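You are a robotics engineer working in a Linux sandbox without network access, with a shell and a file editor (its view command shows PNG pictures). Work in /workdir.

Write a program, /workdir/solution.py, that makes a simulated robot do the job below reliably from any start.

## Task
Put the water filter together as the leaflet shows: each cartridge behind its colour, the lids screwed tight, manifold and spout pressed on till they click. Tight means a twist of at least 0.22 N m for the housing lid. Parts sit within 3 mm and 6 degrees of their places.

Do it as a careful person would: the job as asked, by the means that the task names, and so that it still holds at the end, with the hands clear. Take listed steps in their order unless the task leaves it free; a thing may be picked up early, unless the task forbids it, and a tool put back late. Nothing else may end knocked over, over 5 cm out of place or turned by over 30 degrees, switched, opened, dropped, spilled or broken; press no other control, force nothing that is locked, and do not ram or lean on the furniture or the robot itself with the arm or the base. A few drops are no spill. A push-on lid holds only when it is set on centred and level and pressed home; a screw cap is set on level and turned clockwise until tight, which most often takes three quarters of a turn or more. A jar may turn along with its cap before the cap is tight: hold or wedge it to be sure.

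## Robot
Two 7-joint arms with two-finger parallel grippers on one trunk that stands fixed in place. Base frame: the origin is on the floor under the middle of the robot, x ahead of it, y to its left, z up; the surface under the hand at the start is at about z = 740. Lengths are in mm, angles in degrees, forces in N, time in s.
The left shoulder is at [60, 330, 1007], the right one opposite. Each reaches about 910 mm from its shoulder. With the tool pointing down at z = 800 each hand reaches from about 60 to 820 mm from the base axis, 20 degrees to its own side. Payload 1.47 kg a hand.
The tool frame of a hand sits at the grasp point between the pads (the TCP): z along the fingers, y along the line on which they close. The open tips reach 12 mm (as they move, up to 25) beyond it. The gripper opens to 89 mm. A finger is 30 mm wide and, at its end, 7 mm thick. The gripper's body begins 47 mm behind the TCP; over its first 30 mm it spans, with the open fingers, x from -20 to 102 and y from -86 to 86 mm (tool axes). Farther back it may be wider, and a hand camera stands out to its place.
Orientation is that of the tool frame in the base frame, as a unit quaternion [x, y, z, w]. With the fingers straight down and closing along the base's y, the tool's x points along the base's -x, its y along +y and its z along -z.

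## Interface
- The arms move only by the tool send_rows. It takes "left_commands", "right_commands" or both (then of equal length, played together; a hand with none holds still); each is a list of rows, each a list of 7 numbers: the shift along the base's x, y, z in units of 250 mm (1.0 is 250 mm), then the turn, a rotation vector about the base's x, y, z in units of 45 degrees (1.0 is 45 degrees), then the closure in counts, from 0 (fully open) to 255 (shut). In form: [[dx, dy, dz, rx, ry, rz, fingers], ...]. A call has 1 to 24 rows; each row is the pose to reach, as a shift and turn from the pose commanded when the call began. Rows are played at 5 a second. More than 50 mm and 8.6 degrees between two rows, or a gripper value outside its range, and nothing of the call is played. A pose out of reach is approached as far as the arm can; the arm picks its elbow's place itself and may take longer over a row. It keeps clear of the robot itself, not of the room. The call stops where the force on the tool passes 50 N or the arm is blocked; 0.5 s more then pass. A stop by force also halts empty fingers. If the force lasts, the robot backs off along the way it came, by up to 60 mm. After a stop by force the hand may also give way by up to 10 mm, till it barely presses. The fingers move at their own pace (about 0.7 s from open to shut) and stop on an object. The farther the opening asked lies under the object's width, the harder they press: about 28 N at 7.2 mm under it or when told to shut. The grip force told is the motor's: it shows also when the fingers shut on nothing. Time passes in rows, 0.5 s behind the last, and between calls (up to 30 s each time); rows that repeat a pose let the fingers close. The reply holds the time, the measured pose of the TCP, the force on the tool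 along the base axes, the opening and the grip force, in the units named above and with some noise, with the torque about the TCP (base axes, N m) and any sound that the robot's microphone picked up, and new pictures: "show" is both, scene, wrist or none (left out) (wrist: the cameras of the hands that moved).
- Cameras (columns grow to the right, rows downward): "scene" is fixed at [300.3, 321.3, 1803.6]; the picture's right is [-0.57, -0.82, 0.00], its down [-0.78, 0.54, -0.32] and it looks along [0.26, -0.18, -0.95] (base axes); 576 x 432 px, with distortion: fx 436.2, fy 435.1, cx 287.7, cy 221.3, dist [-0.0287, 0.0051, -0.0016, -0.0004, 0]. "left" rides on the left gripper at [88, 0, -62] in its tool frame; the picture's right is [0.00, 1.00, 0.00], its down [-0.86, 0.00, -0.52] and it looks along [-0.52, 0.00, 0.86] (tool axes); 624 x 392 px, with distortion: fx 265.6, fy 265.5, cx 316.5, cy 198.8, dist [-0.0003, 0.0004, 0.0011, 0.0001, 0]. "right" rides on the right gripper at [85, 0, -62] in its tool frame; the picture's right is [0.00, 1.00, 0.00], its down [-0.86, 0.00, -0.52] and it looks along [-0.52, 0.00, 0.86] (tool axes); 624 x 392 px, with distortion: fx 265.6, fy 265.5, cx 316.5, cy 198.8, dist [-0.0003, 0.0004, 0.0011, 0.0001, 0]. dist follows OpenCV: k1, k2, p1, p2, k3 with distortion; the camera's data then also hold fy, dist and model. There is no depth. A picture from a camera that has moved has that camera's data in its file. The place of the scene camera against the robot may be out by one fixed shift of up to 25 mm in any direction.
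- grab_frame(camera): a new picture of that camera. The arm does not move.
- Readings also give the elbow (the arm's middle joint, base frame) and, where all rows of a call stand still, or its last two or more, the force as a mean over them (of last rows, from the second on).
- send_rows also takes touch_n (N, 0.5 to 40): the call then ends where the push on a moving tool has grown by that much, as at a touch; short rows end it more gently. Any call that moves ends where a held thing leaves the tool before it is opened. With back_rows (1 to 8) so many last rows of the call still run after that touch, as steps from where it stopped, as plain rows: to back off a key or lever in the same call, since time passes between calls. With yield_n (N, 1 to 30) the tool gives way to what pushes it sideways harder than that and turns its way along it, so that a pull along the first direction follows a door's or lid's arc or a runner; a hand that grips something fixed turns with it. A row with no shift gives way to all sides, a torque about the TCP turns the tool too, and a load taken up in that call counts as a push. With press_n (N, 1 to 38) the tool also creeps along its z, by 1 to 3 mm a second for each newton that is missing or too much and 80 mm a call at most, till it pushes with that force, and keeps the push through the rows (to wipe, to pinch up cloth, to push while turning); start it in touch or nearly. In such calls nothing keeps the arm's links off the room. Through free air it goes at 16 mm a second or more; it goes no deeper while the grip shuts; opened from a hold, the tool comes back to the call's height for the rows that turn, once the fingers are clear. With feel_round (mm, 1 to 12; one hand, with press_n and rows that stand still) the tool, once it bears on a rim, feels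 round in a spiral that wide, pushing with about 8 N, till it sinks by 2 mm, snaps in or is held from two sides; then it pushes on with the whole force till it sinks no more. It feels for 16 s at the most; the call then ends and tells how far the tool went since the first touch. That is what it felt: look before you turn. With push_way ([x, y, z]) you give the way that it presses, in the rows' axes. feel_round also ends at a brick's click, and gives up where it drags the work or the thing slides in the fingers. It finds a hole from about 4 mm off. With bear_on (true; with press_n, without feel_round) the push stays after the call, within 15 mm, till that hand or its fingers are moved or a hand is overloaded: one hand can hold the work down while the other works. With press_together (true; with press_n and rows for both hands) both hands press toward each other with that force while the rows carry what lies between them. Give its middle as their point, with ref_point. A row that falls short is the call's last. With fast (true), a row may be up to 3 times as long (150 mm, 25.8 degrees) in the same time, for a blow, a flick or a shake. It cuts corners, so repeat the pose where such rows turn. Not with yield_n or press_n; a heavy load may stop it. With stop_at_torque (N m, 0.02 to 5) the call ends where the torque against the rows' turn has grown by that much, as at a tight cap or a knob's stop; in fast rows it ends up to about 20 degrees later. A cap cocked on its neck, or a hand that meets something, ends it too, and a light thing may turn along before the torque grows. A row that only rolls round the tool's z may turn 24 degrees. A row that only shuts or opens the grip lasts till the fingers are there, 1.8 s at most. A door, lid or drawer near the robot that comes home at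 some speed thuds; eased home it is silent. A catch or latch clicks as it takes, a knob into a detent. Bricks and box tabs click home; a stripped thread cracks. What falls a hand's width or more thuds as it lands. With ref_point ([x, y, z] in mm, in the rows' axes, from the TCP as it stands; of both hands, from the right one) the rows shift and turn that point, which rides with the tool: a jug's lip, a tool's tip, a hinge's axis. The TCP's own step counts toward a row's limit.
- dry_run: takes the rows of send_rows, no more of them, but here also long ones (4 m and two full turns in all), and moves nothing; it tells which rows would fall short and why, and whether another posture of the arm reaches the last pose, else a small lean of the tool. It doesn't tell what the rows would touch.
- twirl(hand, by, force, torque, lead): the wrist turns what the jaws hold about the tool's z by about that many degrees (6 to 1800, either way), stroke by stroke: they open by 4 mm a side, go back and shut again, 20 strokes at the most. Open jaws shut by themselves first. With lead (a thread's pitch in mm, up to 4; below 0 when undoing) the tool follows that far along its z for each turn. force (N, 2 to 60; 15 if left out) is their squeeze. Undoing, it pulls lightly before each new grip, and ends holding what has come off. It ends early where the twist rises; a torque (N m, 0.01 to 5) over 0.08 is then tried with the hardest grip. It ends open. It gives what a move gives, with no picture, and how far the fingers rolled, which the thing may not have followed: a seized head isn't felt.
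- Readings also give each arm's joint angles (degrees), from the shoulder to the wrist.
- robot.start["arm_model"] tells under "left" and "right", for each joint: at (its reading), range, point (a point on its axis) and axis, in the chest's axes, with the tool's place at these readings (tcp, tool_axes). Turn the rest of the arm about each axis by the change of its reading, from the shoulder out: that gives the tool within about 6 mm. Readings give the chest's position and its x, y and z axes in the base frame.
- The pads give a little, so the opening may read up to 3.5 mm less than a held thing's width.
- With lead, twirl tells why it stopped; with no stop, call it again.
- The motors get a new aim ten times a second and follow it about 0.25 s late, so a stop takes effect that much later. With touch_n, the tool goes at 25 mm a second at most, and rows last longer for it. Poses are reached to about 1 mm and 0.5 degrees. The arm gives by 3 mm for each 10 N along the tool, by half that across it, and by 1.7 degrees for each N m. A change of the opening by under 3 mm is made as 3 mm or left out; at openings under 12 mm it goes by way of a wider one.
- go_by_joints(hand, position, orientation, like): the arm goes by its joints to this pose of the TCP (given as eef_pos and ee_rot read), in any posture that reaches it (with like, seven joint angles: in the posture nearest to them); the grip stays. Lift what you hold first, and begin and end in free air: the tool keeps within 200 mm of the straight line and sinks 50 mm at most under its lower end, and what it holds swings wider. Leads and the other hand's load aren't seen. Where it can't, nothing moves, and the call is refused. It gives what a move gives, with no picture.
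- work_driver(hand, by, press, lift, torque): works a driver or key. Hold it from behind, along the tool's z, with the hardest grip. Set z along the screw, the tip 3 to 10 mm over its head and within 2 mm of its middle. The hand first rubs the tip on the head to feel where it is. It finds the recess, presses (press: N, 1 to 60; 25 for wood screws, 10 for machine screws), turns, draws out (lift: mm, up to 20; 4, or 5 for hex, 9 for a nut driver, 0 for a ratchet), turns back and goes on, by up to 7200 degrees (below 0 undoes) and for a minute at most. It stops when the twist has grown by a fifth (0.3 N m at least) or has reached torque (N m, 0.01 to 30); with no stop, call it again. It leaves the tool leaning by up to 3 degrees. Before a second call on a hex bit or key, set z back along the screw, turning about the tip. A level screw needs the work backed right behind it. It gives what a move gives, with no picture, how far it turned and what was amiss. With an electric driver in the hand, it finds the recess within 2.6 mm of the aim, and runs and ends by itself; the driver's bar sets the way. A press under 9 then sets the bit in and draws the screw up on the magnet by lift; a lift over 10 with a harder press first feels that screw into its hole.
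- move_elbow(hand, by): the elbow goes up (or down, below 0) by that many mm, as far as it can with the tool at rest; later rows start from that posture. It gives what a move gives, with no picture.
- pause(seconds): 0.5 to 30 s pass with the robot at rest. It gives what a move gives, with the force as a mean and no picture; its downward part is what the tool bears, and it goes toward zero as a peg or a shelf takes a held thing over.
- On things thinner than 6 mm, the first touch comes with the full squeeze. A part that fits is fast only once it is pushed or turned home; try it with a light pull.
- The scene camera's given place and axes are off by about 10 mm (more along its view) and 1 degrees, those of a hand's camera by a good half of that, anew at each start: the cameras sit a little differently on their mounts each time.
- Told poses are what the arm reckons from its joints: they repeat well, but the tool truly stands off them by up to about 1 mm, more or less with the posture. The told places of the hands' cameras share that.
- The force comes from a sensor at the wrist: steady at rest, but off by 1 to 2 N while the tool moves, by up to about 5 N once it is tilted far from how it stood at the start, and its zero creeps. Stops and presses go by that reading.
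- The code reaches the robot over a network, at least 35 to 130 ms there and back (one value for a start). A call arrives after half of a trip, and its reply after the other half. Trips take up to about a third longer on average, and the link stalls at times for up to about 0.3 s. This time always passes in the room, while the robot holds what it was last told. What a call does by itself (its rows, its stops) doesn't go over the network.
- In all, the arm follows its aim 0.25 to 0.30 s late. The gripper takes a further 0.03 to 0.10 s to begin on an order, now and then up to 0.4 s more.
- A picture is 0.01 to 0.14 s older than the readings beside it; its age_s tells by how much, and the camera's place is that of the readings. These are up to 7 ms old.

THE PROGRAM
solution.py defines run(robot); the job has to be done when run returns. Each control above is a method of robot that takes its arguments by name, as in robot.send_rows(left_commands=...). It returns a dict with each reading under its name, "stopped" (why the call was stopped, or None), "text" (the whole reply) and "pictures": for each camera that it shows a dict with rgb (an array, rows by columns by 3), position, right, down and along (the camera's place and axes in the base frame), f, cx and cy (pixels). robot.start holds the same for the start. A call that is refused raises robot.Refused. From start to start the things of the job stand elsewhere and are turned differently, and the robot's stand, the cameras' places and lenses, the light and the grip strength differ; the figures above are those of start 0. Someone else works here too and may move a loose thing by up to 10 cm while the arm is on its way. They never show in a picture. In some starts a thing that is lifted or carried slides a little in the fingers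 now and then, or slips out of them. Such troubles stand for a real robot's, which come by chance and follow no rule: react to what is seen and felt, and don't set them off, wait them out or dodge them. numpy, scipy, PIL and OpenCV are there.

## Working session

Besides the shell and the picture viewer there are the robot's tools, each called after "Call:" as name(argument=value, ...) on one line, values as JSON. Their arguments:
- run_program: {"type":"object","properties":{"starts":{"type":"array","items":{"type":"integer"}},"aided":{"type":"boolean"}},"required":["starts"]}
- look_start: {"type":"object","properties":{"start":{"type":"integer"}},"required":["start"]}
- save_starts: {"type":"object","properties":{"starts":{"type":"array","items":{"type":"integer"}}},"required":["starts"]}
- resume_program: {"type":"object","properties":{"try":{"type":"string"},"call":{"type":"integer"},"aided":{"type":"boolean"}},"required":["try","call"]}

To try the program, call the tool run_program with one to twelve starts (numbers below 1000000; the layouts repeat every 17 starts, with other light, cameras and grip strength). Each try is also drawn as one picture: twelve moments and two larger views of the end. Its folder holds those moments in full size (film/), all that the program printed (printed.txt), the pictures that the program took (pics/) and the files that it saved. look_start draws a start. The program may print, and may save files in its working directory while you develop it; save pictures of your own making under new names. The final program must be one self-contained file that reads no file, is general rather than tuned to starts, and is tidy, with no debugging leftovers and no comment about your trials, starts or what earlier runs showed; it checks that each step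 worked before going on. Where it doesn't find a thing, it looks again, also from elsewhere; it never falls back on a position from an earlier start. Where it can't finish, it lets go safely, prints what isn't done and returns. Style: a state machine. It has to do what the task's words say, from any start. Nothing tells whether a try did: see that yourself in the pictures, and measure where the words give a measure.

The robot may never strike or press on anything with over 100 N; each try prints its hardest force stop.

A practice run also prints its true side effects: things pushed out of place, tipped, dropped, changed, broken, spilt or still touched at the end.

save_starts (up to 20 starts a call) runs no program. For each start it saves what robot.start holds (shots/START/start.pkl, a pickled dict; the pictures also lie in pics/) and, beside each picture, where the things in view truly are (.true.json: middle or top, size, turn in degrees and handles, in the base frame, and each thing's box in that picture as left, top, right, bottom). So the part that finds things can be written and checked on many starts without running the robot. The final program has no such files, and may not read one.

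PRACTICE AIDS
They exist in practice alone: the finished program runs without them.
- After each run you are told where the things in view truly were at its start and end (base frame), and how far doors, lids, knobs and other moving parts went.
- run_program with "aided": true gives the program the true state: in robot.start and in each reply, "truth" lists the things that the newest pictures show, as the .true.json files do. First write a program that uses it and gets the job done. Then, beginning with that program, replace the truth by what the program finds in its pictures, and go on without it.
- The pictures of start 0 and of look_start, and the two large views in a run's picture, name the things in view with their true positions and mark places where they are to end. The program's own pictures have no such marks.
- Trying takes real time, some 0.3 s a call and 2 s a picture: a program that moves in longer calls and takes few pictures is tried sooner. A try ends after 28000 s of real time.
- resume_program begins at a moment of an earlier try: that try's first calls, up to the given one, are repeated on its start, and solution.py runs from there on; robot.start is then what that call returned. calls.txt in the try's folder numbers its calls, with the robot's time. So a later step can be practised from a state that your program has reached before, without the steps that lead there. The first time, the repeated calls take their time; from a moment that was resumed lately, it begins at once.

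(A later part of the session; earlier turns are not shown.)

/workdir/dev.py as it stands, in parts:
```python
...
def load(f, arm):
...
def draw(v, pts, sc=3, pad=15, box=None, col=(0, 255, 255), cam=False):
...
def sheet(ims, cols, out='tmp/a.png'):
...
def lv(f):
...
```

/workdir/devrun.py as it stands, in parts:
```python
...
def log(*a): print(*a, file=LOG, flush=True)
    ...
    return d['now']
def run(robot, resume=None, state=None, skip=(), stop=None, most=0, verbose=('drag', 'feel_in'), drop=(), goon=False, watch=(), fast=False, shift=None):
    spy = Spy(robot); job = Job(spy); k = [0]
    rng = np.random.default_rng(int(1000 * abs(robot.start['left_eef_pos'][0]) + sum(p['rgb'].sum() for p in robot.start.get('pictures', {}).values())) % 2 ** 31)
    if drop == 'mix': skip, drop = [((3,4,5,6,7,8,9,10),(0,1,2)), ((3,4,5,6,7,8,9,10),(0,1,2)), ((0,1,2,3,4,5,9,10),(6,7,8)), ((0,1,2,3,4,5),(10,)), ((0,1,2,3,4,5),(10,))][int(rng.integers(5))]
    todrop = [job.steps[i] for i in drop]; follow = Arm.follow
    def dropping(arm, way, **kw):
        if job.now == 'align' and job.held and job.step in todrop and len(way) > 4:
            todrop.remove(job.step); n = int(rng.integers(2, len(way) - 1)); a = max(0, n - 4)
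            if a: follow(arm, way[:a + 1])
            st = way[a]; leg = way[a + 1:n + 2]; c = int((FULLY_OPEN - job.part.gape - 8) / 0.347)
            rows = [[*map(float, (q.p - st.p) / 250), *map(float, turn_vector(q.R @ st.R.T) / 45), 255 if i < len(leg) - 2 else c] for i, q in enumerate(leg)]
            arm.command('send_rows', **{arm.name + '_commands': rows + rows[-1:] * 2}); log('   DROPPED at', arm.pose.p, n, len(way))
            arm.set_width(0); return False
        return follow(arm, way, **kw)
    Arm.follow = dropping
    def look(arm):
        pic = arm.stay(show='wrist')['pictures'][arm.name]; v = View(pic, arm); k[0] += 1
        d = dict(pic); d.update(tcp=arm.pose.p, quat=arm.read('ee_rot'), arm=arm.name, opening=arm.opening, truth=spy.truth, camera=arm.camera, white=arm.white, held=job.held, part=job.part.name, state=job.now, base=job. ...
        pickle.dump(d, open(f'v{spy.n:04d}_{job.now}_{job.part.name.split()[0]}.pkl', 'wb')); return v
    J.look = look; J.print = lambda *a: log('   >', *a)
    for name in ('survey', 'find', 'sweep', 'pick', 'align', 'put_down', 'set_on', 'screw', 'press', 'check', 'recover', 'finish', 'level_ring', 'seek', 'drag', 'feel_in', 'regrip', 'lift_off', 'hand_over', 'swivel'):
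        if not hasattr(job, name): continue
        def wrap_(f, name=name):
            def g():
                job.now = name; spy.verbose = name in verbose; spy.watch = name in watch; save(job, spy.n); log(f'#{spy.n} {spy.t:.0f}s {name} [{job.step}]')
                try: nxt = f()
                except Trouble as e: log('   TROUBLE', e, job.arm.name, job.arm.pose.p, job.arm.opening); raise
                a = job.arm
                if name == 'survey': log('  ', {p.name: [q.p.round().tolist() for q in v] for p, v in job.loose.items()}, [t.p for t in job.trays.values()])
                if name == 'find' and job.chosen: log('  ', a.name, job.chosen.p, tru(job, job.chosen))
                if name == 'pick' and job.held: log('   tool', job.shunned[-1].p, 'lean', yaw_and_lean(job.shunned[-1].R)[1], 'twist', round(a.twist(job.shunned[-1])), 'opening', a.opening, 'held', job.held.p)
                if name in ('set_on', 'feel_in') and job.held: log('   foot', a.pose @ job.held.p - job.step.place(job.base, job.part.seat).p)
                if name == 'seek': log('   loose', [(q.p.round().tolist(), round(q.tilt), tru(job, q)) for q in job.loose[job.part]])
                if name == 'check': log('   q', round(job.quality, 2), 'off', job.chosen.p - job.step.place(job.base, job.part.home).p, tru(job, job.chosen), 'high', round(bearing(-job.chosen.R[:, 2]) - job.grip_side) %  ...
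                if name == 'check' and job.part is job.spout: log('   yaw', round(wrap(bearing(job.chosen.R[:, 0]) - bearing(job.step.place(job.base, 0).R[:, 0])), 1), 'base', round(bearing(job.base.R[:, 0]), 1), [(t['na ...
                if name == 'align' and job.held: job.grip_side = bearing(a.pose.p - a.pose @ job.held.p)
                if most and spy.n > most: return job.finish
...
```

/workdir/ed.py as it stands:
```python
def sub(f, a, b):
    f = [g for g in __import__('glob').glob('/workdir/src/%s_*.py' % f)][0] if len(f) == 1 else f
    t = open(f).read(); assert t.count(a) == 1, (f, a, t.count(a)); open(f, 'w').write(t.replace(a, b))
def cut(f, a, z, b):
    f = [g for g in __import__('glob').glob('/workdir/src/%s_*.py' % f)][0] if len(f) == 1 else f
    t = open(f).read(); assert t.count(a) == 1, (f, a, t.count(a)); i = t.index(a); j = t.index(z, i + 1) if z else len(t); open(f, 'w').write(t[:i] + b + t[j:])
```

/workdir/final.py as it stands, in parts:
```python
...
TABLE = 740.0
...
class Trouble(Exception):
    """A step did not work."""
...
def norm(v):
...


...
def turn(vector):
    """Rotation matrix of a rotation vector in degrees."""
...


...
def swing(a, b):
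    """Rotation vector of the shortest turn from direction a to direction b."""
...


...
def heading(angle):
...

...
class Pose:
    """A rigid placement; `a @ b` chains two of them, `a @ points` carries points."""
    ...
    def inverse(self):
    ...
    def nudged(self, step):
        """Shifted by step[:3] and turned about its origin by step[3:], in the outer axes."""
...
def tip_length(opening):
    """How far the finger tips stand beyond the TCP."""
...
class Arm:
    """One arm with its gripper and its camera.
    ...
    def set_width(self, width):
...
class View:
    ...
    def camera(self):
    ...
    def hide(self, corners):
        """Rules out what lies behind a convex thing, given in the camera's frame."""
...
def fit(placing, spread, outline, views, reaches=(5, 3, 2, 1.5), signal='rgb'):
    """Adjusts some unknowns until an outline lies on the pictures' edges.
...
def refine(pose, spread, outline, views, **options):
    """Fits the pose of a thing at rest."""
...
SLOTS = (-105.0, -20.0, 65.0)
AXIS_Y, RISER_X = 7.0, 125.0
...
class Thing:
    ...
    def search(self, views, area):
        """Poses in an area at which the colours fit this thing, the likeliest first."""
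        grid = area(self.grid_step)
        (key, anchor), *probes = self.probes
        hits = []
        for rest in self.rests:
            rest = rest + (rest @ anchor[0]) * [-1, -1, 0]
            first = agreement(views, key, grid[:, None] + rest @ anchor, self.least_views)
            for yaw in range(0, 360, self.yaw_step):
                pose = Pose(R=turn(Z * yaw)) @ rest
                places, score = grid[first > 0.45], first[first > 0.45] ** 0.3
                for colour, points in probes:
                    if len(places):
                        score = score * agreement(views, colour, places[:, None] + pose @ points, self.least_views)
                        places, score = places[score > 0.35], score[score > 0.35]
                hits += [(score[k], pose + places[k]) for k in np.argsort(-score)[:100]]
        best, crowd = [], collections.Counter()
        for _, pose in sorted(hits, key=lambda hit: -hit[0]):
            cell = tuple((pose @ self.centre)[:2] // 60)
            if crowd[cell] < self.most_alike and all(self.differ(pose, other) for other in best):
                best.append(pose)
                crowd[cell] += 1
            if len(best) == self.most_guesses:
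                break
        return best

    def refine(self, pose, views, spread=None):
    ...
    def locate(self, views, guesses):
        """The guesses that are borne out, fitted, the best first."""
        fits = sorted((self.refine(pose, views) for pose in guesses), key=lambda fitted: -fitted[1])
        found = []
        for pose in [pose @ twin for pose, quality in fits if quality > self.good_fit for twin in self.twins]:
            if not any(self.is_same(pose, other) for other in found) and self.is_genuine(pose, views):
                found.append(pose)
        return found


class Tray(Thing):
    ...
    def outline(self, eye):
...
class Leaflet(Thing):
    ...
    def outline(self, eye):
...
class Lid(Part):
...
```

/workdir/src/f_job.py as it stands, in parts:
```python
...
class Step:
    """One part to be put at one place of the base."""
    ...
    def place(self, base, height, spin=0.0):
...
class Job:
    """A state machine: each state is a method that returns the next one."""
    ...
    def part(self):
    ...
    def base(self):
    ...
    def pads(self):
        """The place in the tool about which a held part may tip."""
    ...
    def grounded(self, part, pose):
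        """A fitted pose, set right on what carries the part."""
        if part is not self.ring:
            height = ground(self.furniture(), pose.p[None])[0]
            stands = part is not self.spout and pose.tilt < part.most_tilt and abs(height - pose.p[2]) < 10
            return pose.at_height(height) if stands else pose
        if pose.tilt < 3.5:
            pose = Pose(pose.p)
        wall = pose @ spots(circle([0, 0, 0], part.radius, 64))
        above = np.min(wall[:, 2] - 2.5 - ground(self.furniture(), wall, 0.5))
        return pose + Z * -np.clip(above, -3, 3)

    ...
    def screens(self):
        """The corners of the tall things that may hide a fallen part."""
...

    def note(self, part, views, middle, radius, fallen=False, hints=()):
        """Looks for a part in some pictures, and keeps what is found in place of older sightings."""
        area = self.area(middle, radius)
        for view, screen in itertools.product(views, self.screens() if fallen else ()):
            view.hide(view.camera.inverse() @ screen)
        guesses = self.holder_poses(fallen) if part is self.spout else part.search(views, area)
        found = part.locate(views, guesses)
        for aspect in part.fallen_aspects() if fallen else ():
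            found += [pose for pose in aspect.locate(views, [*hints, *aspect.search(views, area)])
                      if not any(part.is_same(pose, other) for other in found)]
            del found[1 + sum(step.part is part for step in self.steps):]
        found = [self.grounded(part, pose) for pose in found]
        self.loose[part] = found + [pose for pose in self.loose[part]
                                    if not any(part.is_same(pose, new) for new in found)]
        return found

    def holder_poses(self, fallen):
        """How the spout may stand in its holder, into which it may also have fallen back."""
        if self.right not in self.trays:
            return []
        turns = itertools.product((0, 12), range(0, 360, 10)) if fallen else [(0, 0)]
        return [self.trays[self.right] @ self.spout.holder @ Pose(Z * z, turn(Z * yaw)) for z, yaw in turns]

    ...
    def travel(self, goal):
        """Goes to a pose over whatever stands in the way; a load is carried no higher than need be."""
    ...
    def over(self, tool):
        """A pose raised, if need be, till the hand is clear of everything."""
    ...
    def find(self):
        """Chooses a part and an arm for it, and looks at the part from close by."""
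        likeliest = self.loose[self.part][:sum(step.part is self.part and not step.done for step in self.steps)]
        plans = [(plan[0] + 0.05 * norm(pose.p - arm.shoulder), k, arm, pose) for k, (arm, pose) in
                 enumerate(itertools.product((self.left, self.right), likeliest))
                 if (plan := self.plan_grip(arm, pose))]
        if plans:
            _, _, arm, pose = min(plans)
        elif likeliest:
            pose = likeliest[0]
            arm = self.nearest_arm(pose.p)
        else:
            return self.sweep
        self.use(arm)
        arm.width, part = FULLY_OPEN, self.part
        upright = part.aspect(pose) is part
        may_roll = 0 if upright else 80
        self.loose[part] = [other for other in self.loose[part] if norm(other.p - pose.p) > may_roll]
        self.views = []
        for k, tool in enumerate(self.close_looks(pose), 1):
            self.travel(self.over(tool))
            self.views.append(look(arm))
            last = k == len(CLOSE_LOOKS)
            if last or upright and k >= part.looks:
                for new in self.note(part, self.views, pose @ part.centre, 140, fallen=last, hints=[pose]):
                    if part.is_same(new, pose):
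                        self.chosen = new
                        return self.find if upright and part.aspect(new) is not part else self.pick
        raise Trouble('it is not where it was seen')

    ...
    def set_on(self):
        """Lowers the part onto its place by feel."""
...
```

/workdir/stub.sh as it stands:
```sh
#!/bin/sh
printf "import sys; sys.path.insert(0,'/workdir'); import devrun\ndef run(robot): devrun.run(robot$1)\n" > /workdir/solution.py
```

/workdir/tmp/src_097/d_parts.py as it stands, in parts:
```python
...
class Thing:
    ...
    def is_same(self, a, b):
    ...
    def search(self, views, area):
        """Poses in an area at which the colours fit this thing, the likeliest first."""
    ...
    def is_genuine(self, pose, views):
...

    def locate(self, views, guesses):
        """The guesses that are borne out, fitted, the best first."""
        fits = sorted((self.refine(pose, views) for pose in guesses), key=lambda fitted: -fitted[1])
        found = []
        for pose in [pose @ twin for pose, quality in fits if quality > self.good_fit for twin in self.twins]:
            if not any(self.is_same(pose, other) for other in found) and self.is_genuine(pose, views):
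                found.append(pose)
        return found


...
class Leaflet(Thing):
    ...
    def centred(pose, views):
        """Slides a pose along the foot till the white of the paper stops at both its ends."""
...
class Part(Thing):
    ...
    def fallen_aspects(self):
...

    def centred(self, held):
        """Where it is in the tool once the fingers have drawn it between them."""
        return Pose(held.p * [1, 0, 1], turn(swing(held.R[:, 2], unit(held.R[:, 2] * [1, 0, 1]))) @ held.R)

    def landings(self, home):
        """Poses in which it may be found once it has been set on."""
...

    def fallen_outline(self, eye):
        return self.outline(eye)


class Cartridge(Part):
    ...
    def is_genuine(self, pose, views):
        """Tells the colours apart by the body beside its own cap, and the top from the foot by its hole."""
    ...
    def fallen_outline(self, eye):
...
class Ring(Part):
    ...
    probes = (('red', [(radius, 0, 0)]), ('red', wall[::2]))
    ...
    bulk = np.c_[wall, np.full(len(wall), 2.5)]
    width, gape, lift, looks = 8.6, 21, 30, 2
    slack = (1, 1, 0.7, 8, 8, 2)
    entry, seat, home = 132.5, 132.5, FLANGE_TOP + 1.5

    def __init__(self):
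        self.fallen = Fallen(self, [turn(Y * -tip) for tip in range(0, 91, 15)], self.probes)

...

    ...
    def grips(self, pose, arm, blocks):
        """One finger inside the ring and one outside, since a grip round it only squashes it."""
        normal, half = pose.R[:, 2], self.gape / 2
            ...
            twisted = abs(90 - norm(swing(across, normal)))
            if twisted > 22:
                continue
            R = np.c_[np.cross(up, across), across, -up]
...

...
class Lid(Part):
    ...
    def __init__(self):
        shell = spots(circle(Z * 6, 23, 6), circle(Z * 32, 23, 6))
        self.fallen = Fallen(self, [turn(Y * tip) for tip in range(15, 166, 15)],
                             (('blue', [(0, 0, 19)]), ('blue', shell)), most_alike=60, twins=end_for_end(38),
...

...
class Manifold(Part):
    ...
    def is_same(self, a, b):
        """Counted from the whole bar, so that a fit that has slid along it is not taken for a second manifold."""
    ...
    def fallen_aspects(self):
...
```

```bash
cd /workdir; cat > t41.py <<'E'
import sys
from dev import *
import src.f_job as J
from t39 import pic
lid=Lid()
def scan(v,held,label):
    job=Job.__new__(Job); job.arm=v.arm; job.step=Step(lid,0); job.held=held; pads=job.pads; cam=v.arm.camera.inverse(); res=[]
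    for slide,angle in itertools.product(range(-12,21,4),(0,-8,8)):
        slid=pads.nudged(np.r_[-slide*held.R[:,2],0,angle,0])@pads.inverse()@held
        mv=lambda x:pads.nudged(x)@pads.inverse()@slid
        x,q=fit(lambda x,_:cam@mv(x),np.maximum(lid.slack,(1,0,3,0,5 if angle else 0,0)),lid.outline,[v],(8,5,3,2),'vivid')
        res.append((q,slide,angle,mv(x)))
    res.sort(key=lambda r:-r[0]); print(label,held.p.round(1)); ims=[]
    for q,s,a,g in res[:6]: print('  ',round(q,2),s,a,g.p.round(1),swing(-Z,g.R[:,2]).round(1))
    z=max((r for r in res if r[2]==0),key=lambda r:r[0]); print('   best level',round(z[0],2),z[3].p.round(1))
    return [draw(v,v.tool@g@lid.outline((cam@g).inverse().p)[:,:3],2,box=(200,170,450,392)) for g in (res[0][3],z[3],held)]
ims=[]
for f in ('087_start92/v0151','091_start127/v0379'):
    v=lv(glob.glob('runs/'+f+'*')[0]); ims+=scan(v,v.held,f)
sheet(ims,3)
E
python t41.py; grep -n -B3 -A12 "^#1[45][0-9] " runs/087_start92/log.txt | head -50
```

```text
087_start92/v0151 [-17.4  -0.   28.3]
   0.78 0 8 [-16.7   0.   29.7] [ -0.  -47.4   0. ]
   0.71 -4 0 [-17.3  -0.   27.7] [ -0.  -50.7   0. ]
   0.69 0 0 [-17.6   0.1  27.9] [ -0.  -50.7   0. ]
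   0.69 4 0 [-17.8   0.   28. ] [ -0.  -50.7   0. ]
   0.67 4 8 [-16.9  -0.   29.8] [ -0.  -47.6   0. ]
   0.61 8 8 [-17.6   0.   29.4] [ -0.  -48.8   0. ]
   best level 0.71 [-17.3  -0.   27.7]
091_start127/v0379 [-5.  -0.  32.4]
   0.93 0 8 [-3.7  0.  32.1] [  0.  -11.3   0. ]
   0.84 4 8 [-3.8  0.  32.4] [  0.  -11.1   0. ]
   0.76 -8 -8 [-2.   0.1 28. ] [  0.  -16.1   0. ]
   0.73 -4 0 [-2.1  0.1 28.3] [  0.  -15.8   0. ]
   0.62 -4 -8 [-4.5 -0.  31.8] [  0.  -17.5   0. ]
   0.56 0 0 [-4.5  0.1 31.9] [  0.  -15.8   0. ]
   best level 0.73 [-2.1  0.1 28.3]
38-   right [ 485.9 -287.2  774.8] err [-0.1 -0.7 -0. ] tilt 91.8/90
39-#135 323s pick [lid on housing 2]
40-   tool [ 485.8 -255.7  784.9] lean [-40.   -1.6   0. ] twist 98 opening 55.6 held [-17.4  -0.   28.3]
41:#149 353s align [lid on housing 2]
42-   hold [-17.4  -0.   28.3] d [0. 0. 0.] [0. 0. 0.] before err [ 1.  -0.9 -0. ] tilt 50.7/49 after err [ 1.  -0.9 -0. ] tilt 50.7/49 0.68
43:#158 371s set_on [lid on housing 2]
44-   foot [ 0.  -0.4 -1. ]
45-#161 375s screw [lid on housing 2]
46-#163 378s check [lid on housing 2]
47-   q 0.92 off [ 0.3 -0.1  7.7] err [ 1.1 -0.9  0.2] tilt 0.2/0 high 352
48-#167 384s regrip [lid on housing 2]
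49-#174 394s screw [lid on housing 2]
50-   #175 twirl stopped: the twist at the wrist rose to the torque asked for 907.0
51-#177 458s check [lid on housing 2]
52-   q 0.89 off [ 0.5 -0.1 -0.1] err [ 0.4 -1.2  0.4] tilt 0.3/0 high 11
53-#181 466s find [lid on housing 3]
54-   left [435.6 139.3 768.8] err [-0.7 -0.   0.4] tilt 90.8/90
55-#192 491s pick [lid on housing 3]
```

View /workdir/tmp/a.png

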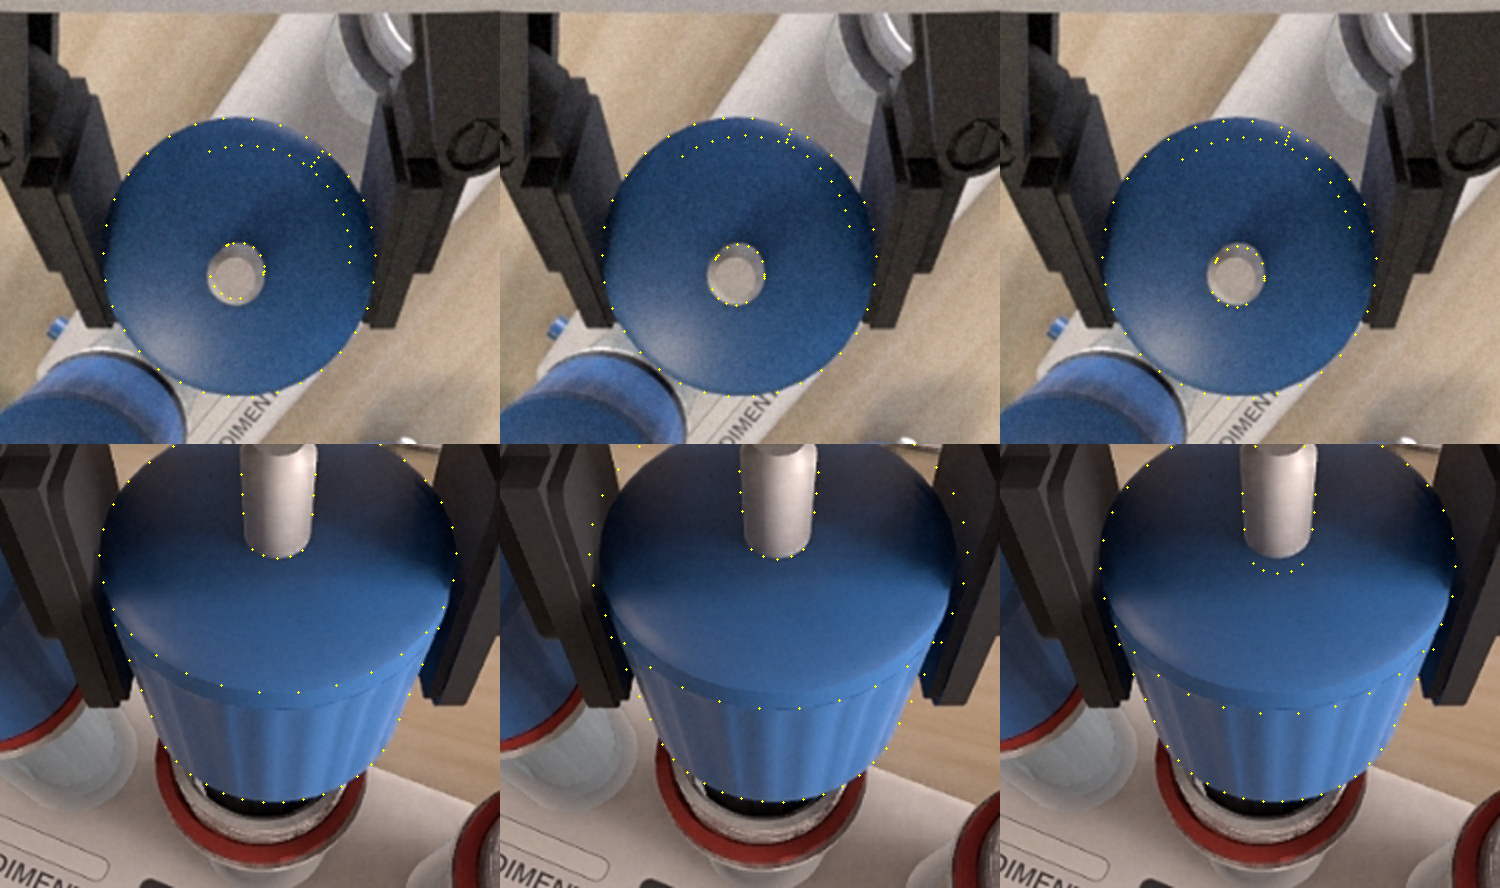

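```bash
cd /workdir; cat runs/097_start142/printed.txt; ls runs/097_start142/pics | awk -F_ '$1>=280 && $1<=380' | grep png | tr '\n' ' '; python - <<'E'
import cv2,glob,numpy as np
ims=[]
for n in (342,345,347,349):
    im=cv2.imread(glob.glob(f'runs/097_start142/pics/{n}_*.png')[0]); ims.append(im)
cv2.imwrite('tmp/a.png',np.vstack([np.hstack(ims[:2]),np.hstack(ims[2:])]))
E
```

```text
sealing ring on housing 2: it slipped out of the fingers
sealing ring on housing 3: it slipped out of the fingers
sealing ring on housing 3: it is nowhere to be seen
sealing ring on housing 3: it is nowhere to be seen
sealing ring on housing 3: it is nowhere to be seen
sealing ring on housing 3: it is nowhere to be seen
sealing ring on housing 3: it is nowhere to be seen
sealing ring on housing 3: it is nowhere to be seen
Not done: sealing ring on housing 3, lid on housing 1, lid on housing 2, lid on housing 3, manifold, spout
283_left.png 285_left.png 297_left.png 299_left.png 310_left.png 313_left.png 315_left.png 317_left.png 320_left.png 337_left.png 342_left.png 345_left.png 347_left.png 349_left.png 352_left.png 354_left.png 357_left.png 359_left.png 361_left.png 363_left.png 369_right.png 371_right.png 373_right.png 375_right.png 
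```

View /workdir/tmp/a.png

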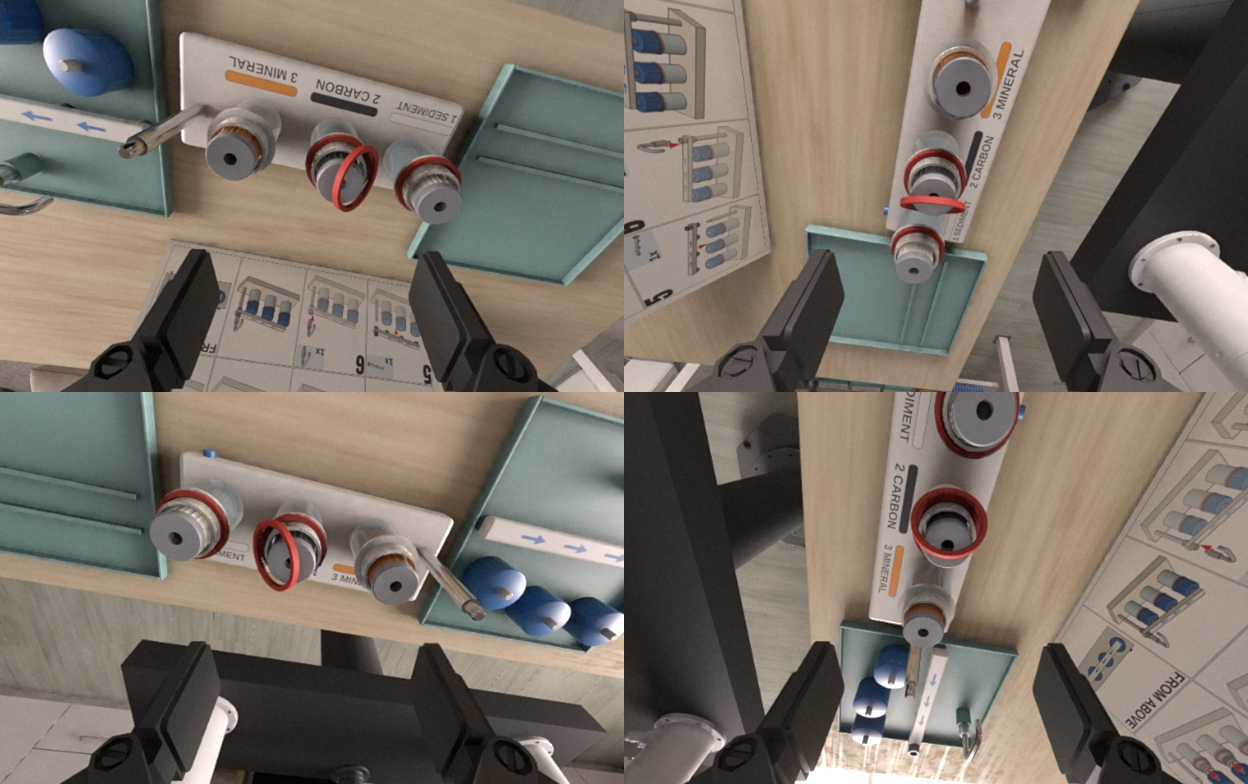

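```bash
cd /workdir; python - <<'E'
from ed import *
sub('d','''    def locate(self, views, guesses):
        """The guesses that are borne out, fitted, the best first."""''','''    def locate(self, views, guesses, allowed=lambda pose: True):
        """The guesses that are borne out, fitted, the best first."""''')
sub('d','''            if not any(self.is_same(pose, other) for other in found) and self.is_genuine(pose, views):''',
'''            if allowed(pose) and not any(self.is_same(pose, old) for old in found) and self.is_genuine(pose, views):''')
sub('d','''    width, gape, lift, looks = 8.6, 21, 30, 2
''','''    width, gape, lift, looks, topples = 8.6, 21, 30, 2, 60
''')
sub('d','''for tip in range(0, 91, 15)], self.probes)''','''for tip in range(0, 91, 15)], self.probes, most_alike=40)''')
sub('d','''        """One finger inside the ring and one outside, since a grip round it only squashes it."""''',
'''        """One finger on each side of its wall, since a grip round it only squashes it; a steep ring is pinched."""''')
sub('d','''            if twisted > 22:
''','''            if twisted > 22 and (twisted < 35 or along[2] ** 2 > 0.1):
''')
sub('d','''    def centred(self, held):
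        return held + Y * (np.sign(held.p[1]) * 23.5 - held.p[1])
''','''    def centred(self, held):
        if abs(held.R[1, 2]) > 0.5:
            return Pose(Z * (tip_length(self.width) + self.radius - 5), turn(X * 90))
        return held + Y * (np.sign(held.p[1]) * 23.5 - held.p[1])
''')
sub('d','''for tip in range(15, 166, 15)],''','''for tip in range(0, 181, 15)],''')
sub('d','''    def fallen_outline(self, eye):
        nipple =''','''    def fallen_outline(self, eye):
        if norm(eye[:2]) < 0.4 * eye[2]:
            return self.outline(eye)
        nipple =''')
cut('f','    def note(self, part','    def holder_poses','''    def is_perched(self, part, pose):
        """Whether a part lies on top of the housings without belonging there."""
        centre = pose @ part.centre
        homes = [step.place(self.base, part.home) for step in self.steps if step.done and step.part is part]
        return centre[2] > TABLE + 85 and all(norm(centre - home @ part.centre) > 10 for home in homes)

    def perched(self, part, views, area, hints):
        """The pose of a part that has fallen on top of the housings, in a list."""
        def perches(step):
            points = area(step)
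            x, y, _ = (self.base.inverse() @ points).T
            return np.vstack([points[(np.abs(x) < 150) & (np.abs(y - AXIS_Y) < 50)] + Z * z for z in (70, 90, 110)])

        return [pose for aspect in part.fallen_aspects()
                for pose in aspect.locate(views, [*hints, *aspect.search(views, perches)],
                                          functools.partial(self.is_perched, part))][:1]

    def lying(self, part, views, area, fallen, hints):
        """The poses of the parts of one kind that stand or lie about."""
        for view, screen in itertools.product(views, self.screens() if fallen else ()):
            view.hide(view.camera.inverse() @ screen)
        guesses = self.holder_poses(fallen) if part is self.spout else part.search(views, area)
        found = part.locate(views, guesses)
        for aspect in part.fallen_aspects() if fallen else ():
            found += [pose for pose in aspect.locate(views, [*hints, *aspect.search(views, area)])
                      if not any(part.is_same(pose, other) for other in found)]
            del found[1 + sum(step.part is part for step in self.steps):]
        return [self.grounded(part, pose) for pose in found]

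    def note(self, part, views, middle, radius, fallen=False, hints=()):
        """Looks for a part in some pictures, and keeps what is found in place of older sightings."""
        area = self.area(middle, radius)
        found = fallen and self.perched(part, views, area, hints) or self.lying(part, views, area, fallen, hints)
        self.loose[part] = found + [pose for pose in self.loose[part]
                                    if not any(part.is_same(pose, new) for new in found)]
        return found

''')
sub('f','''        """A fitted pose, set right on what carries the part."""
''','''        """A fitted pose, set right on what carries the part."""
        if self.is_perched(part, pose):
            return pose
''')
sub('f','''and not step.done for step in self.steps)]
''','''and not step.done for step in self.steps)]
        likeliest = [pose for pose in likeliest if self.is_perched(self.part, pose)] or likeliest
''')
E
grep -n "def agreement" -A14 src/d_parts.py | head -5; python t40.py v | grep -v manifold; ls runs/*/v*_seek_*.pkl | wc -l; ls runs/*/j*_seek.pk | wc -l
```

```text
39:def agreement(views, colour, points, least_views=0.6):
40-    """For each row of points, how far those of them that are in sight, in enough views, show a colour."""
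41-    if colour.startswith('not '):
42-        return 1 - agreement(views, colour[4:], points)
43-    sight, shown = 0, 0
Cartridge 125 before >3.2: 4 after >3.2: 0 tilt>3: 3
   083_start87/v0826_align_orange [-0.2 -0.5  2.4] [-0.2 -0.5  2.4] 3.2 0.55
   083_start89/v0197_align_black [ 1.7  0.1 -0.5] [ 1.7  0.1 -0.5] 3.3 0.74
   083_start89/v0209_align_black [ 1.6  0.1 -0.5] [ 1.6  0.1 -0.5] 3.0 0.7
Ring 162 before >3.2: 6 after >3.2: 2 tilt>3: 2
   056_start42/v0049_align_sealing [16.7 -3.   0.6] [ 9.2 -3.8  7.6] 24.9 0.12
   057_start42/v0025_align_sealing [ 7.6 -3.5 -1.2] [-1.7  1.3 -8.7] 12.1 0.59
Lid 203 before >3.2: 10 after >3.2: 0 tilt>3: 2
   091_start127/v0379_align_lid [-0.3 -0.1 -0.2] [-0.3 -0.1 -0.2] -4.7 0.73
   091_start127/v0381_align_lid [ 0.3 -0.1 -0.6] [ 0.3 -0.1 -0.6] -3.6 0.75
Manifold 77 before >3.2: 13 after >3.2: 6 tilt>3: 0
972
181
```

```bash
cd /workdir; python - <<'E'
from ed import *
sub('d','''for tip in range(0, 181, 15)],''','''for tip in range(0, 166, 15)],''')
sub('d','''        for rest in self.rests:
            rest = rest''','''        for rest in self.rests if len(grid) else ():
            rest = rest''')
E
cat > t42.py <<'E'
# perched search on saved seeks
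import sys, types
from multiprocessing import Pool
from dev import *
import src.f_job as J
KEY={'white cartridge': 'sediment', 'black cartridge': 'carbon', 'orange cartridge': 'mineral', 'lid': 'housing lid'}
C={'Cartridge':[0,0,50],'Ring':[0,0,0],'Lid':[0,0,26.5],'Manifold':[0,0,21],'Spout':[33,0,49.3]}
def restore(f):
    d=pickle.load(open(f,'rb')); job=Job(types.SimpleNamespace(start=d['readings'])); A={'left':job.left,'right':job.right}
    for n,(c,w,wd) in d['arms'].items(): A[n].camera,A[n].white,A[n].width=c,w,wd
    job.arm=A[d['arm']]; job.bases={A[n]:b for n,b in d['bases'].items()}; job.trays={A[n]:b for n,b in d['trays'].items()}
    for p in job.loose: job.loose[p]=d['loose'][p.name]
    job.held,job.chosen,job.leaflet=d['held'],d['chosen'],d['leaflet']
    for s in job.steps: s.done=d['dones'].get(str(s),False)
    job.step=[s for s in job.steps if str(s)==d['stepid']][0]
    return job
def views_of(f,state='seek'):
    D=os.path.dirname(f); n=int(os.path.basename(f)[1:5]); js=sorted(int(os.path.basename(g)[1:5]) for g in glob.glob(D+'/j*.pk')); nxt=min([j for j in js if j>n]+[9999])
    return [lv(g) for g in sorted(glob.glob(D+f'/v*_{state}_*.pkl')) if n<int(os.path.basename(g)[1:5])<=nxt][-4:]
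def one(f):
    try: job=restore(f); vs=views_of(f)
    except Exception as e: return None
    if len(vs)<4: return None
    job.arm=job.left if vs[0].arm.name=='left' else job.right
    part=job.part; t0=time.time(); point=np.mean([v.tool.p for v in vs],0)
    r=job.perched(part,vs,job.area(point,250),())
    T={tuple(t['centre']):t for v in vs for t in v.truth or [] if KEY.get(part.name,part.name) in t['name']}
    homes=[s.place(job.base,part.home)@np.array(C[type(part).__name__],float) for s in job.steps if s.done and s.part is part]
    hi=[t for t in T.values() if t['centre'][2]>825 and all(norm(h-t['centre'])>4 for h in homes)]
    s=''
    if r:
        c=r[0]@np.array(C[type(part).__name__],float); t=min(T.values(),key=lambda t:norm(c-t['centre'])); q=part.fallen_aspects()[0].refine(r[0],vs,(1,)*6)[1]
        s=f"FOUND {c.round()} err {(c-t['centre']).round(1)} tilt {r[0].tilt:.0f}/{t['tilt']} q {q:.2f}"
    return f[5:-8],part.name,s,[((job.base.inverse()@t['centre']).round().tolist(),t['tilt']) for t in hi],round(time.time()-t0,1)
if __name__=='__main__':
    fs=sorted(f for p in sys.argv[1:] for f in glob.glob(f'runs/{p}*/j*_seek.pk'))
    with Pool(2) as p: R=[r for r in p.map(one,fs,1) if r]
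    print(len(R),collections.Counter(r[1] for r in R),'max time',max(r[4] for r in R))
    for r in R:
        if r[2] or r[3]: print(*r)
E
time python t42.py 07 08 09
```

```text
79 Counter({'manifold': 21, 'lid': 19, 'spout': 15, 'white cartridge': 9, 'black cartridge': 8, 'orange cartridge': 7}) max time 22.3
074_start72/j0122 lid FOUND [584.  66. 853.] err [ -1.2  -3.2 -13.1] tilt 155/0 q 0.52 [] 8.9
083_start83/j0055 white cartridge FOUND [573. 299. 904.] err [ -54.1 -241.8  108.4] tilt 111/0 q 0.49 [] 5.3
083_start83/j0086 white cartridge FOUND [544.  71. 906.] err [ -45.2 -325.8  133.5] tilt 113/99 q 0.35 [] 13.8
083_start90/j0284 lid FOUND [564. 228. 836.] err [ -0.8  17.3 -29.7] tilt 122/0 q 0.52 [] 8.4
083_start92/j0125 lid FOUND [586. 119. 875.] err [ -1.3 -24.4   8.8] tilt 24/0 q 0.60 [] 7.5
083_start92/j0348 lid FOUND [576. 103. 882.] err [-10.5 -39.7  16.4] tilt 96/0 q 0.61 [] 7.2
087_start112/j0222 spout FOUND [544. 308. 837.] err [154.9 393.2  83.1] tilt 107/93 q 0.52 [] 15.6
087_start119/j0122 lid FOUND [571. 131. 908.] err [ -16.1 -128.1   42.2] tilt 122/0 q 0.33 [] 3.5
087_start120/j0120 lid FOUND [550. -23. 838.] err [ 0.7 -0.3  0.1] tilt 75/76 q 0.73 [([18.0, -27.0, 98.0], 76)] 9.1
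087_start92/j0118 lid FOUND [559.  63. 901.] err [-27.2 -79.9  34.8] tilt 154/0 q 0.55 [] 8.4
real	6m37.583s
user	12m59.334s
sys	0m0.794s
```

```bash
cd /workdir; python - <<'E'
from ed import *
sub('d','''    def locate(self, views, guesses, allowed=lambda pose: True):''','''    def locate(self, views, guesses, allowed=lambda pose: True, good_fit=0.0):''')
sub('d','''        found = []
        for pose in [pose @ twin for pose, quality in fits if quality > self.good_fit for twin in self.twins]:''','''        found, good_fit = [], max(good_fit, self.good_fit)
        for pose in [pose @ twin for pose, quality in fits if quality > good_fit for twin in self.twins]:''')
sub('f','''functools.partial(self.is_perched, part))][:1]''','''functools.partial(self.is_perched, part), 0.66)][:1]''')
sub('/workdir/devrun.py','''    Arm.follow = dropping
''','''    Arm.follow = dropping
    tops = [job.steps[i] for i in top]; set_on = job.set_on
    def drop_on_top():
        if job.step not in tops: return set_on()
        tops.remove(job.step); arm = job.arm; part = job.part
        x = rng.choice(SLOTS if part is job.lid else [s for s in SLOTS if s <= job.step.x]) if part is not job.manifold else job.step.x
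        r = {job.ring: 14, job.lid: 18}.get(part, 16); a = rng.uniform(0, 360)
        there = Step(part, x).place(job.base, 0).p + heading(a) * rng.uniform(0.35, 1) * r
        goal = arm.pose + (there - arm.pose @ job.held.p) * [1, 1, 0]
        goal = job.over(goal + Z * (0 if part is not job.manifold else 10)); job.travel(goal); log('   DROPPED on', job.base.inverse() @ (arm.pose @ job.held.p))
        arm.set_width(part.gape + 8); arm.set_width(0) if part is job.ring else None
        job.held, job.lost_at = None, arm.pose @ job.held @ part.centre
        raise Trouble('it slipped out of the fingers')
    job.set_on = drop_on_top
''')
sub('/workdir/devrun.py','fast=False, shift=None):','fast=False, shift=None, top=()):')
E
./stub.sh ", top=(3,4,5,6,7,8,9), goon=True, most=1500"
```

```text
(no output)
```

Call:
run_program(starts=[142,137,101,102,103,104], aided=true)

```text
start 142: the program ran to its end; ended at 3208 s after 1521 calls; force stops 0; side effects: none; picture: runs/099_start142/film.png
truly, at the start (base frame, mm): water filter base middle [452.0, 198.0, 817.0], turned -91.0 degrees; sediment cartridge middle [545.0, 510.0, 796.0], turned -90.0 degrees; sealing ring middle [472.0, 658.0, 753.0], turned 77.0 degrees; carbon cartridge middle [563.0, 410.0, 796.0], turned 134.0 degrees; sealing ring middle [340.0, 274.0, 742.0], turned 12.0 degrees; mineral cartridge middle [545.0, 593.0, 796.0], turned -90.0 degrees; sealing ring middle [487.0, 420.0, 748.0], turned 75.0 degrees; housing lid middle [437.0, -30.0, 772.0], turned -115.0 degrees; housing lid middle [410.0, -110.0, 772.0], turned -90.0 degrees; housing lid middle [410.0, -193.0, 772.0], turned -90.0 degrees; pipe manifold middle [500.0, -110.0, 767.0], turned -90.0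 degrees; swivel spout middle [575.0, -106.0, 795.0], turned -180.0 degrees; filter lid tray middle [485.0, -110.0, 758.0], turned -90.0 degrees; cartridge tray middle [485.0, 510.0, 748.0], turned -90.0 degrees; water filter leaflet middle [769.0, 227.0, 873.0], turned -91.0 degrees
truly, at the end (base frame, mm): water filter base middle [459.0, 211.0, 817.0], turned -94.0 degrees; sediment cartridge middle [476.0, 315.0, 820.0], turned 164.0 degrees; sealing ring middle [469.0, 231.0, 837.0], turned 31.0 degrees; carbon cartridge middle [470.0, 230.0, 820.0], turned 94.0 degrees; sealing ring middle [475.0, 316.0, 837.0], turned -3.0 degrees; mineral cartridge middle [464.0, 146.0, 820.0], turned -146.0 degrees; sealing ring middle [475.0, 316.0, 842.0], turned 46.0 degrees; housing lid middle [475.0, 315.0, 871.0], turned -52.0 degrees; housing lid middle [410.0, -110.0, 772.0], turned -90.0 degrees; housing lid middle [410.0, -193.0, 772.0], turned -90.0 degrees; pipe manifold middle [500.0, -110.0, 767.0], turned -90.0 degrees; swivel spout middle [575.0, -106.0, 795.0], turned -180.0 degrees; cartridge tray middle [485.0, 510.0, 748.0], turned -90.0 degrees

start 137: the program ran to its end; ended at 4134 s after 1506 calls; force stops 22, the hardest at 80 N; side effects: none; picture: runs/099_start137/film.png
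truly, at the start (base frame, mm): water filter base middle [570.0, -1.0, 817.0], turned -82.0 degrees; sediment cartridge middle [645.0, 310.0, 796.0], turned -90.0 degrees; sealing ring middle [442.0, 142.0, 742.0], turned 10.0 degrees; carbon cartridge middle [645.0, 227.0, 796.0], turned -90.0 degrees; sealing ring middle [714.0, 402.0, 758.0], turned -147.0 degrees; mineral cartridge middle [645.0, 393.0, 796.0], turned -90.0 degrees; sealing ring middle [617.0, 479.0, 742.0], turned 16.0 degrees; housing lid middle [483.0, -229.0, 772.0], turned -88.0 degrees; housing lid middle [486.0, -312.0, 772.0], turned -88.0 degrees; housing lid middle [489.0, -395.0, 772.0], turned -88.0 degrees; pipe manifold middle [576.0, -308.0, 767.0], turned -88.0 degrees; swivel spout middle [651.0, -301.0, 795.0], turned -178.0 degrees; filter lid tray middle [561.0, -309.0, 758.0], turned -88.0 degrees
truly, at the end (base frame, mm): water filter base middle [701.0, -231.0, 817.0], turned -110.0 degrees; sediment cartridge middle [744.0, -135.0, 820.0], turned -128.0 degrees; sealing ring middle [686.0, -294.0, 837.0], turned -101.0 degrees; carbon cartridge middle [717.0, -215.0, 820.0], turned -126.0 degrees; sealing ring middle [716.0, -216.0, 837.0], turned 128.0 degrees; mineral cartridge middle [686.0, -295.0, 820.0], turned -160.0 degrees; sealing ring middle [744.0, -135.0, 837.0], turned -27.0 degrees; housing lid middle [1465.0, -646.0, 494.0], turned 68.0 degrees; housing lid middle [556.0, -299.0, 768.0], turned -75.0 degrees; housing lid middle [650.0, -471.0, 772.0], turned -67.0 degrees; pipe manifold middle [617.0, 310.0, 771.0], turned -122.0 degrees; swivel spout middle [640.0, -503.0, 795.0], turned 165.0 degrees; filter lid tray middle [555.0, -479.0, 758.0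], turned -108.0 degrees

start 101: the program ran to its end; ended at 3174 s after 1539 calls; force stops 15, the hardest at 76 N; side effects: wf lid1 on the floor; picture: runs/099_start101/film.png
truly, at the start (base frame, mm): water filter base middle [497.0, 112.0, 817.0], turned -90.0 degrees; sediment cartridge middle [595.0, 410.0, 796.0], turned -90.0 degrees; sealing ring middle [490.0, 570.0, 751.0], turned -61.0 degrees; carbon cartridge middle [614.0, 305.0, 796.0], turned 123.0 degrees; sealing ring middle [444.0, 413.0, 754.0], turned -129.0 degrees; mineral cartridge middle [614.0, 461.0, 796.0], turned -96.0 degrees; sealing ring middle [623.0, 180.0, 742.0], turned 117.0 degrees; housing lid middle [455.0, -105.0, 772.0], turned -92.0 degrees; housing lid middle [453.0, -188.0, 772.0], turned -92.0 degrees; housing lid middle [451.0, -271.0, 772.0], turned -92.0 degrees; pipe manifold middle [543.0, -191.0, 767.0], turned -92.0 degrees; swivel spout middle [618.0, -189.0, 795.0], turned 179.0 degrees; cartridge tray middle [535.0, 410.0, 748.0], turned -90.0 degrees; filter lid tray middle [528.0, -190.0, 758.0], turned -92.0 degrees
truly, at the end (base frame, mm): water filter base middle [527.0, 316.0, 817.0], turned -67.0 degrees; sediment cartridge middle [493.0, 416.0, 820.0], turned -84.0 degrees; sealing ring middle [639.0, 123.0, 742.0], turned -30.0 degrees; carbon cartridge middle [528.0, 337.0, 820.0], turned 129.0 degrees; sealing ring middle [527.0, 339.0, 837.0], turned -157.0 degrees; mineral cartridge middle [561.0, 261.0, 820.0], turned -110.0 degrees; sealing ring middle [528.0, 339.0, 842.0], turned 27.0 degrees; housing lid middle [594.0, 209.0, 874.0], turned -14.0 degrees; housing lid middle [626.0, 290.0, 764.0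], turned 51.0 degrees; cartridge tray middle [513.0, 605.0, 748.0], turned -88.0 degrees

start 102: the program ran to its end; ended at 2723 s after 1510 calls; force stops 16, the hardest at 77 N; side effects: none; picture: runs/099_start102/film.png
truly, at the start (base frame, mm): water filter base middle [575.0, 155.0, 817.0], turned -92.0 degrees; sediment cartridge middle [714.0, 459.0, 796.0], turned 179.0 degrees; sealing ring middle [535.0, 516.0, 753.0], turned -47.0 degrees; carbon cartridge middle [695.0, 377.0, 796.0], turned -90.0 degrees; sealing ring middle [491.0, 352.0, 754.0], turned 102.0 degrees; mineral cartridge middle [698.0, 625.0, 790.0], turned -11.0 degrees; sealing ring middle [600.0, 359.0, 753.0], turned -48.0 degrees; housing lid middle [560.0, -77.0, 772.0], turned -90.0 degrees; housing lid middle [560.0, -160.0, 772.0], turned -90.0 degrees; housing lid middle [560.0, -243.0, 772.0], turned -90.0 degrees; pipe manifold middle [650.0, -160.0, 767.0], turned -90.0 degrees; swivel spout middle [725.0, -156.0, 795.0], turned -180.0 degrees; filter lid tray middle [635.0, -160.0, 758.0], turned -90.0 degrees; cartridge tray middle [635.0, 460.0, 748.0], turned -90.0 degrees
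truly, at the end (base frame, mm): water filter base middle [553.0, 209.0, 817.0], turned -86.0 degrees; sediment cartridge middle [554.0, 315.0, 820.0], turned -165.0 degrees; sealing ring middle [554.0, 314.0, 837.0], turned -96.0 degrees; carbon cartridge middle [559.0, 229.0, 820.0], turned -31.0 degrees; sealing ring middle [566.0, 145.0, 837.0], turned -23.0 degrees; mineral cartridge middle [567.0, 146.0, 820.0], turned 140.0 degrees; sealing ring middle [767.0, 63.0, 742.0], turned 104.0 degrees; housing lid middle [707.0, 365.0, 766.0], turned -17.0 degrees; housing lid middle [752.0, 650.0, 774.0], turned 93.0 degrees; housing lid middle [560.0, -243.0, 772.0], turned -90.0 degrees; pipe manifold middle [635.0, -99.0, 767.0], turned -158.0 degrees; swivel spout middle [725.0, -156.0, 795.0], turned -180.0 degrees

start 103: the program ran to its end; ended at 3608 s after 1523 calls; force stops 0; side effects: wf lid1 on the floor; picture: runs/099_start103/film.png
truly, at the start (base frame, mm): water filter base middle [570.0, -1.0, 817.0], turned -82.0 degrees; sediment cartridge middle [645.0, 310.0, 796.0], turned -90.0 degrees; sealing ring middle [442.0, 142.0, 742.0], turned 10.0 degrees; carbon cartridge middle [645.0, 227.0, 796.0], turned -90.0 degrees; sealing ring middle [714.0, 402.0, 758.0], turned -147.0 degrees; mineral cartridge middle [645.0, 393.0, 796.0], turned -90.0 degrees; sealing ring middle [617.0, 479.0, 742.0], turned 15.0 degrees; housing lid middle [483.0, -229.0, 772.0], turned -88.0 degrees; housing lid middle [486.0, -312.0, 772.0], turned -88.0 degrees; housing lid middle [489.0, -395.0, 772.0], turned -88.0 degrees; pipe manifold middle [576.0, -308.0, 767.0], turned -88.0 degrees; swivel spout middle [650.0, -302.0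, 795.0], turned -178.0 degrees; cartridge tray middle [585.0, 310.0, 748.0], turned -90.0 degrees; filter lid tray middle [561.0, -309.0, 758.0], turned -88.0 degrees
truly, at the end (base frame, mm): water filter base middle [476.0, 121.0, 817.0], turned -112.0 degrees; sealing ring middle [493.0, 136.0, 842.0], turned 112.0 degrees; mineral cartridge middle [461.0, 57.0, 820.0], turned -159.0 degrees; sealing ring middle [493.0, 136.0, 837.0], turned -57.0 degrees; housing lid middle [524.0, 214.0, 866.0], turned 69.0 degrees; housing lid middle [492.0, 136.0, 871.0], turned 67.0 degrees; pipe manifold middle [527.0, -301.0, 772.0], turned -144.0 degrees; swivel spout middle [650.0, -302.0, 795.0], turned -178.0 degrees; cartridge tray middle [595.0, 395.0, 748.0], turned -99.0 degrees; filter lid tray middle [561.0, -309.0, 758.0], turned -88.0 degrees

start 104: the program ran to its end; ended at 3972 s after 1524 calls; force stops 0; side effects: wf lid1 on the floor; picture: runs/099_start104/film.png
truly, at the start (base frame, mm): water filter base middle [499.0, 55.0, 817.0], turned -91.0 degrees; sediment cartridge middle [595.0, 360.0, 796.0], turned -90.0 degrees; sealing ring middle [660.0, 496.0, 753.0], turned -169.0 degrees; carbon cartridge middle [605.0, 295.0, 796.0], turned 25.0 degrees; sealing ring middle [393.0, 414.0, 755.0], turned -104.0 degrees; mineral cartridge middle [595.0, 443.0, 796.0], turned -90.0 degrees; sealing ring middle [630.0, 213.0, 753.0], turned 170.0 degrees; housing lid middle [460.0, -177.0, 772.0], turned -90.0 degrees; housing lid middle [460.0, -260.0, 772.0], turned -90.0 degrees; housing lid middle [474.0, -354.0, 772.0], turned 149.0 degrees; pipe manifold middle [550.0, -260.0, 767.0], turned -90.0 degrees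; swivel spout middle [625.0, -256.0, 795.0], turned -180.0 degrees; filter lid tray middle [535.0, -260.0, 758.0], turned -90.0 degrees; cartridge tray middle [535.0, 360.0, 748.0], turned -90.0 degrees
truly, at the end (base frame, mm): water filter base middle [498.0, 55.0, 817.0], turned -91.0 degrees; sediment cartridge middle [509.0, 160.0, 820.0], turned 175.0 degrees; carbon cartridge middle [507.0, 74.0, 820.0], turned -11.0 degrees; sealing ring middle [509.0, 160.0, 837.0], turned 156.0 degrees; mineral cartridge middle [506.0, -10.0, 820.0], turned -141.0 degrees; sealing ring middle [506.0, -52.0, 797.0], turned 170.0 degrees; housing lid middle [508.0, 75.0, 866.0], turned -160.0 degrees; housing lid middle [509.0, 160.0, 866.0], turned 9.0 degrees; pipe manifold middle [207.0, 85.0, 58.0], turned -92.0 degrees; swivel spout middle [625.0, -256.0, 795.0], turned -180.0 degrees; cartridge tray middle [535.0, 360.0, 748.0], turned -90.0 degrees
```

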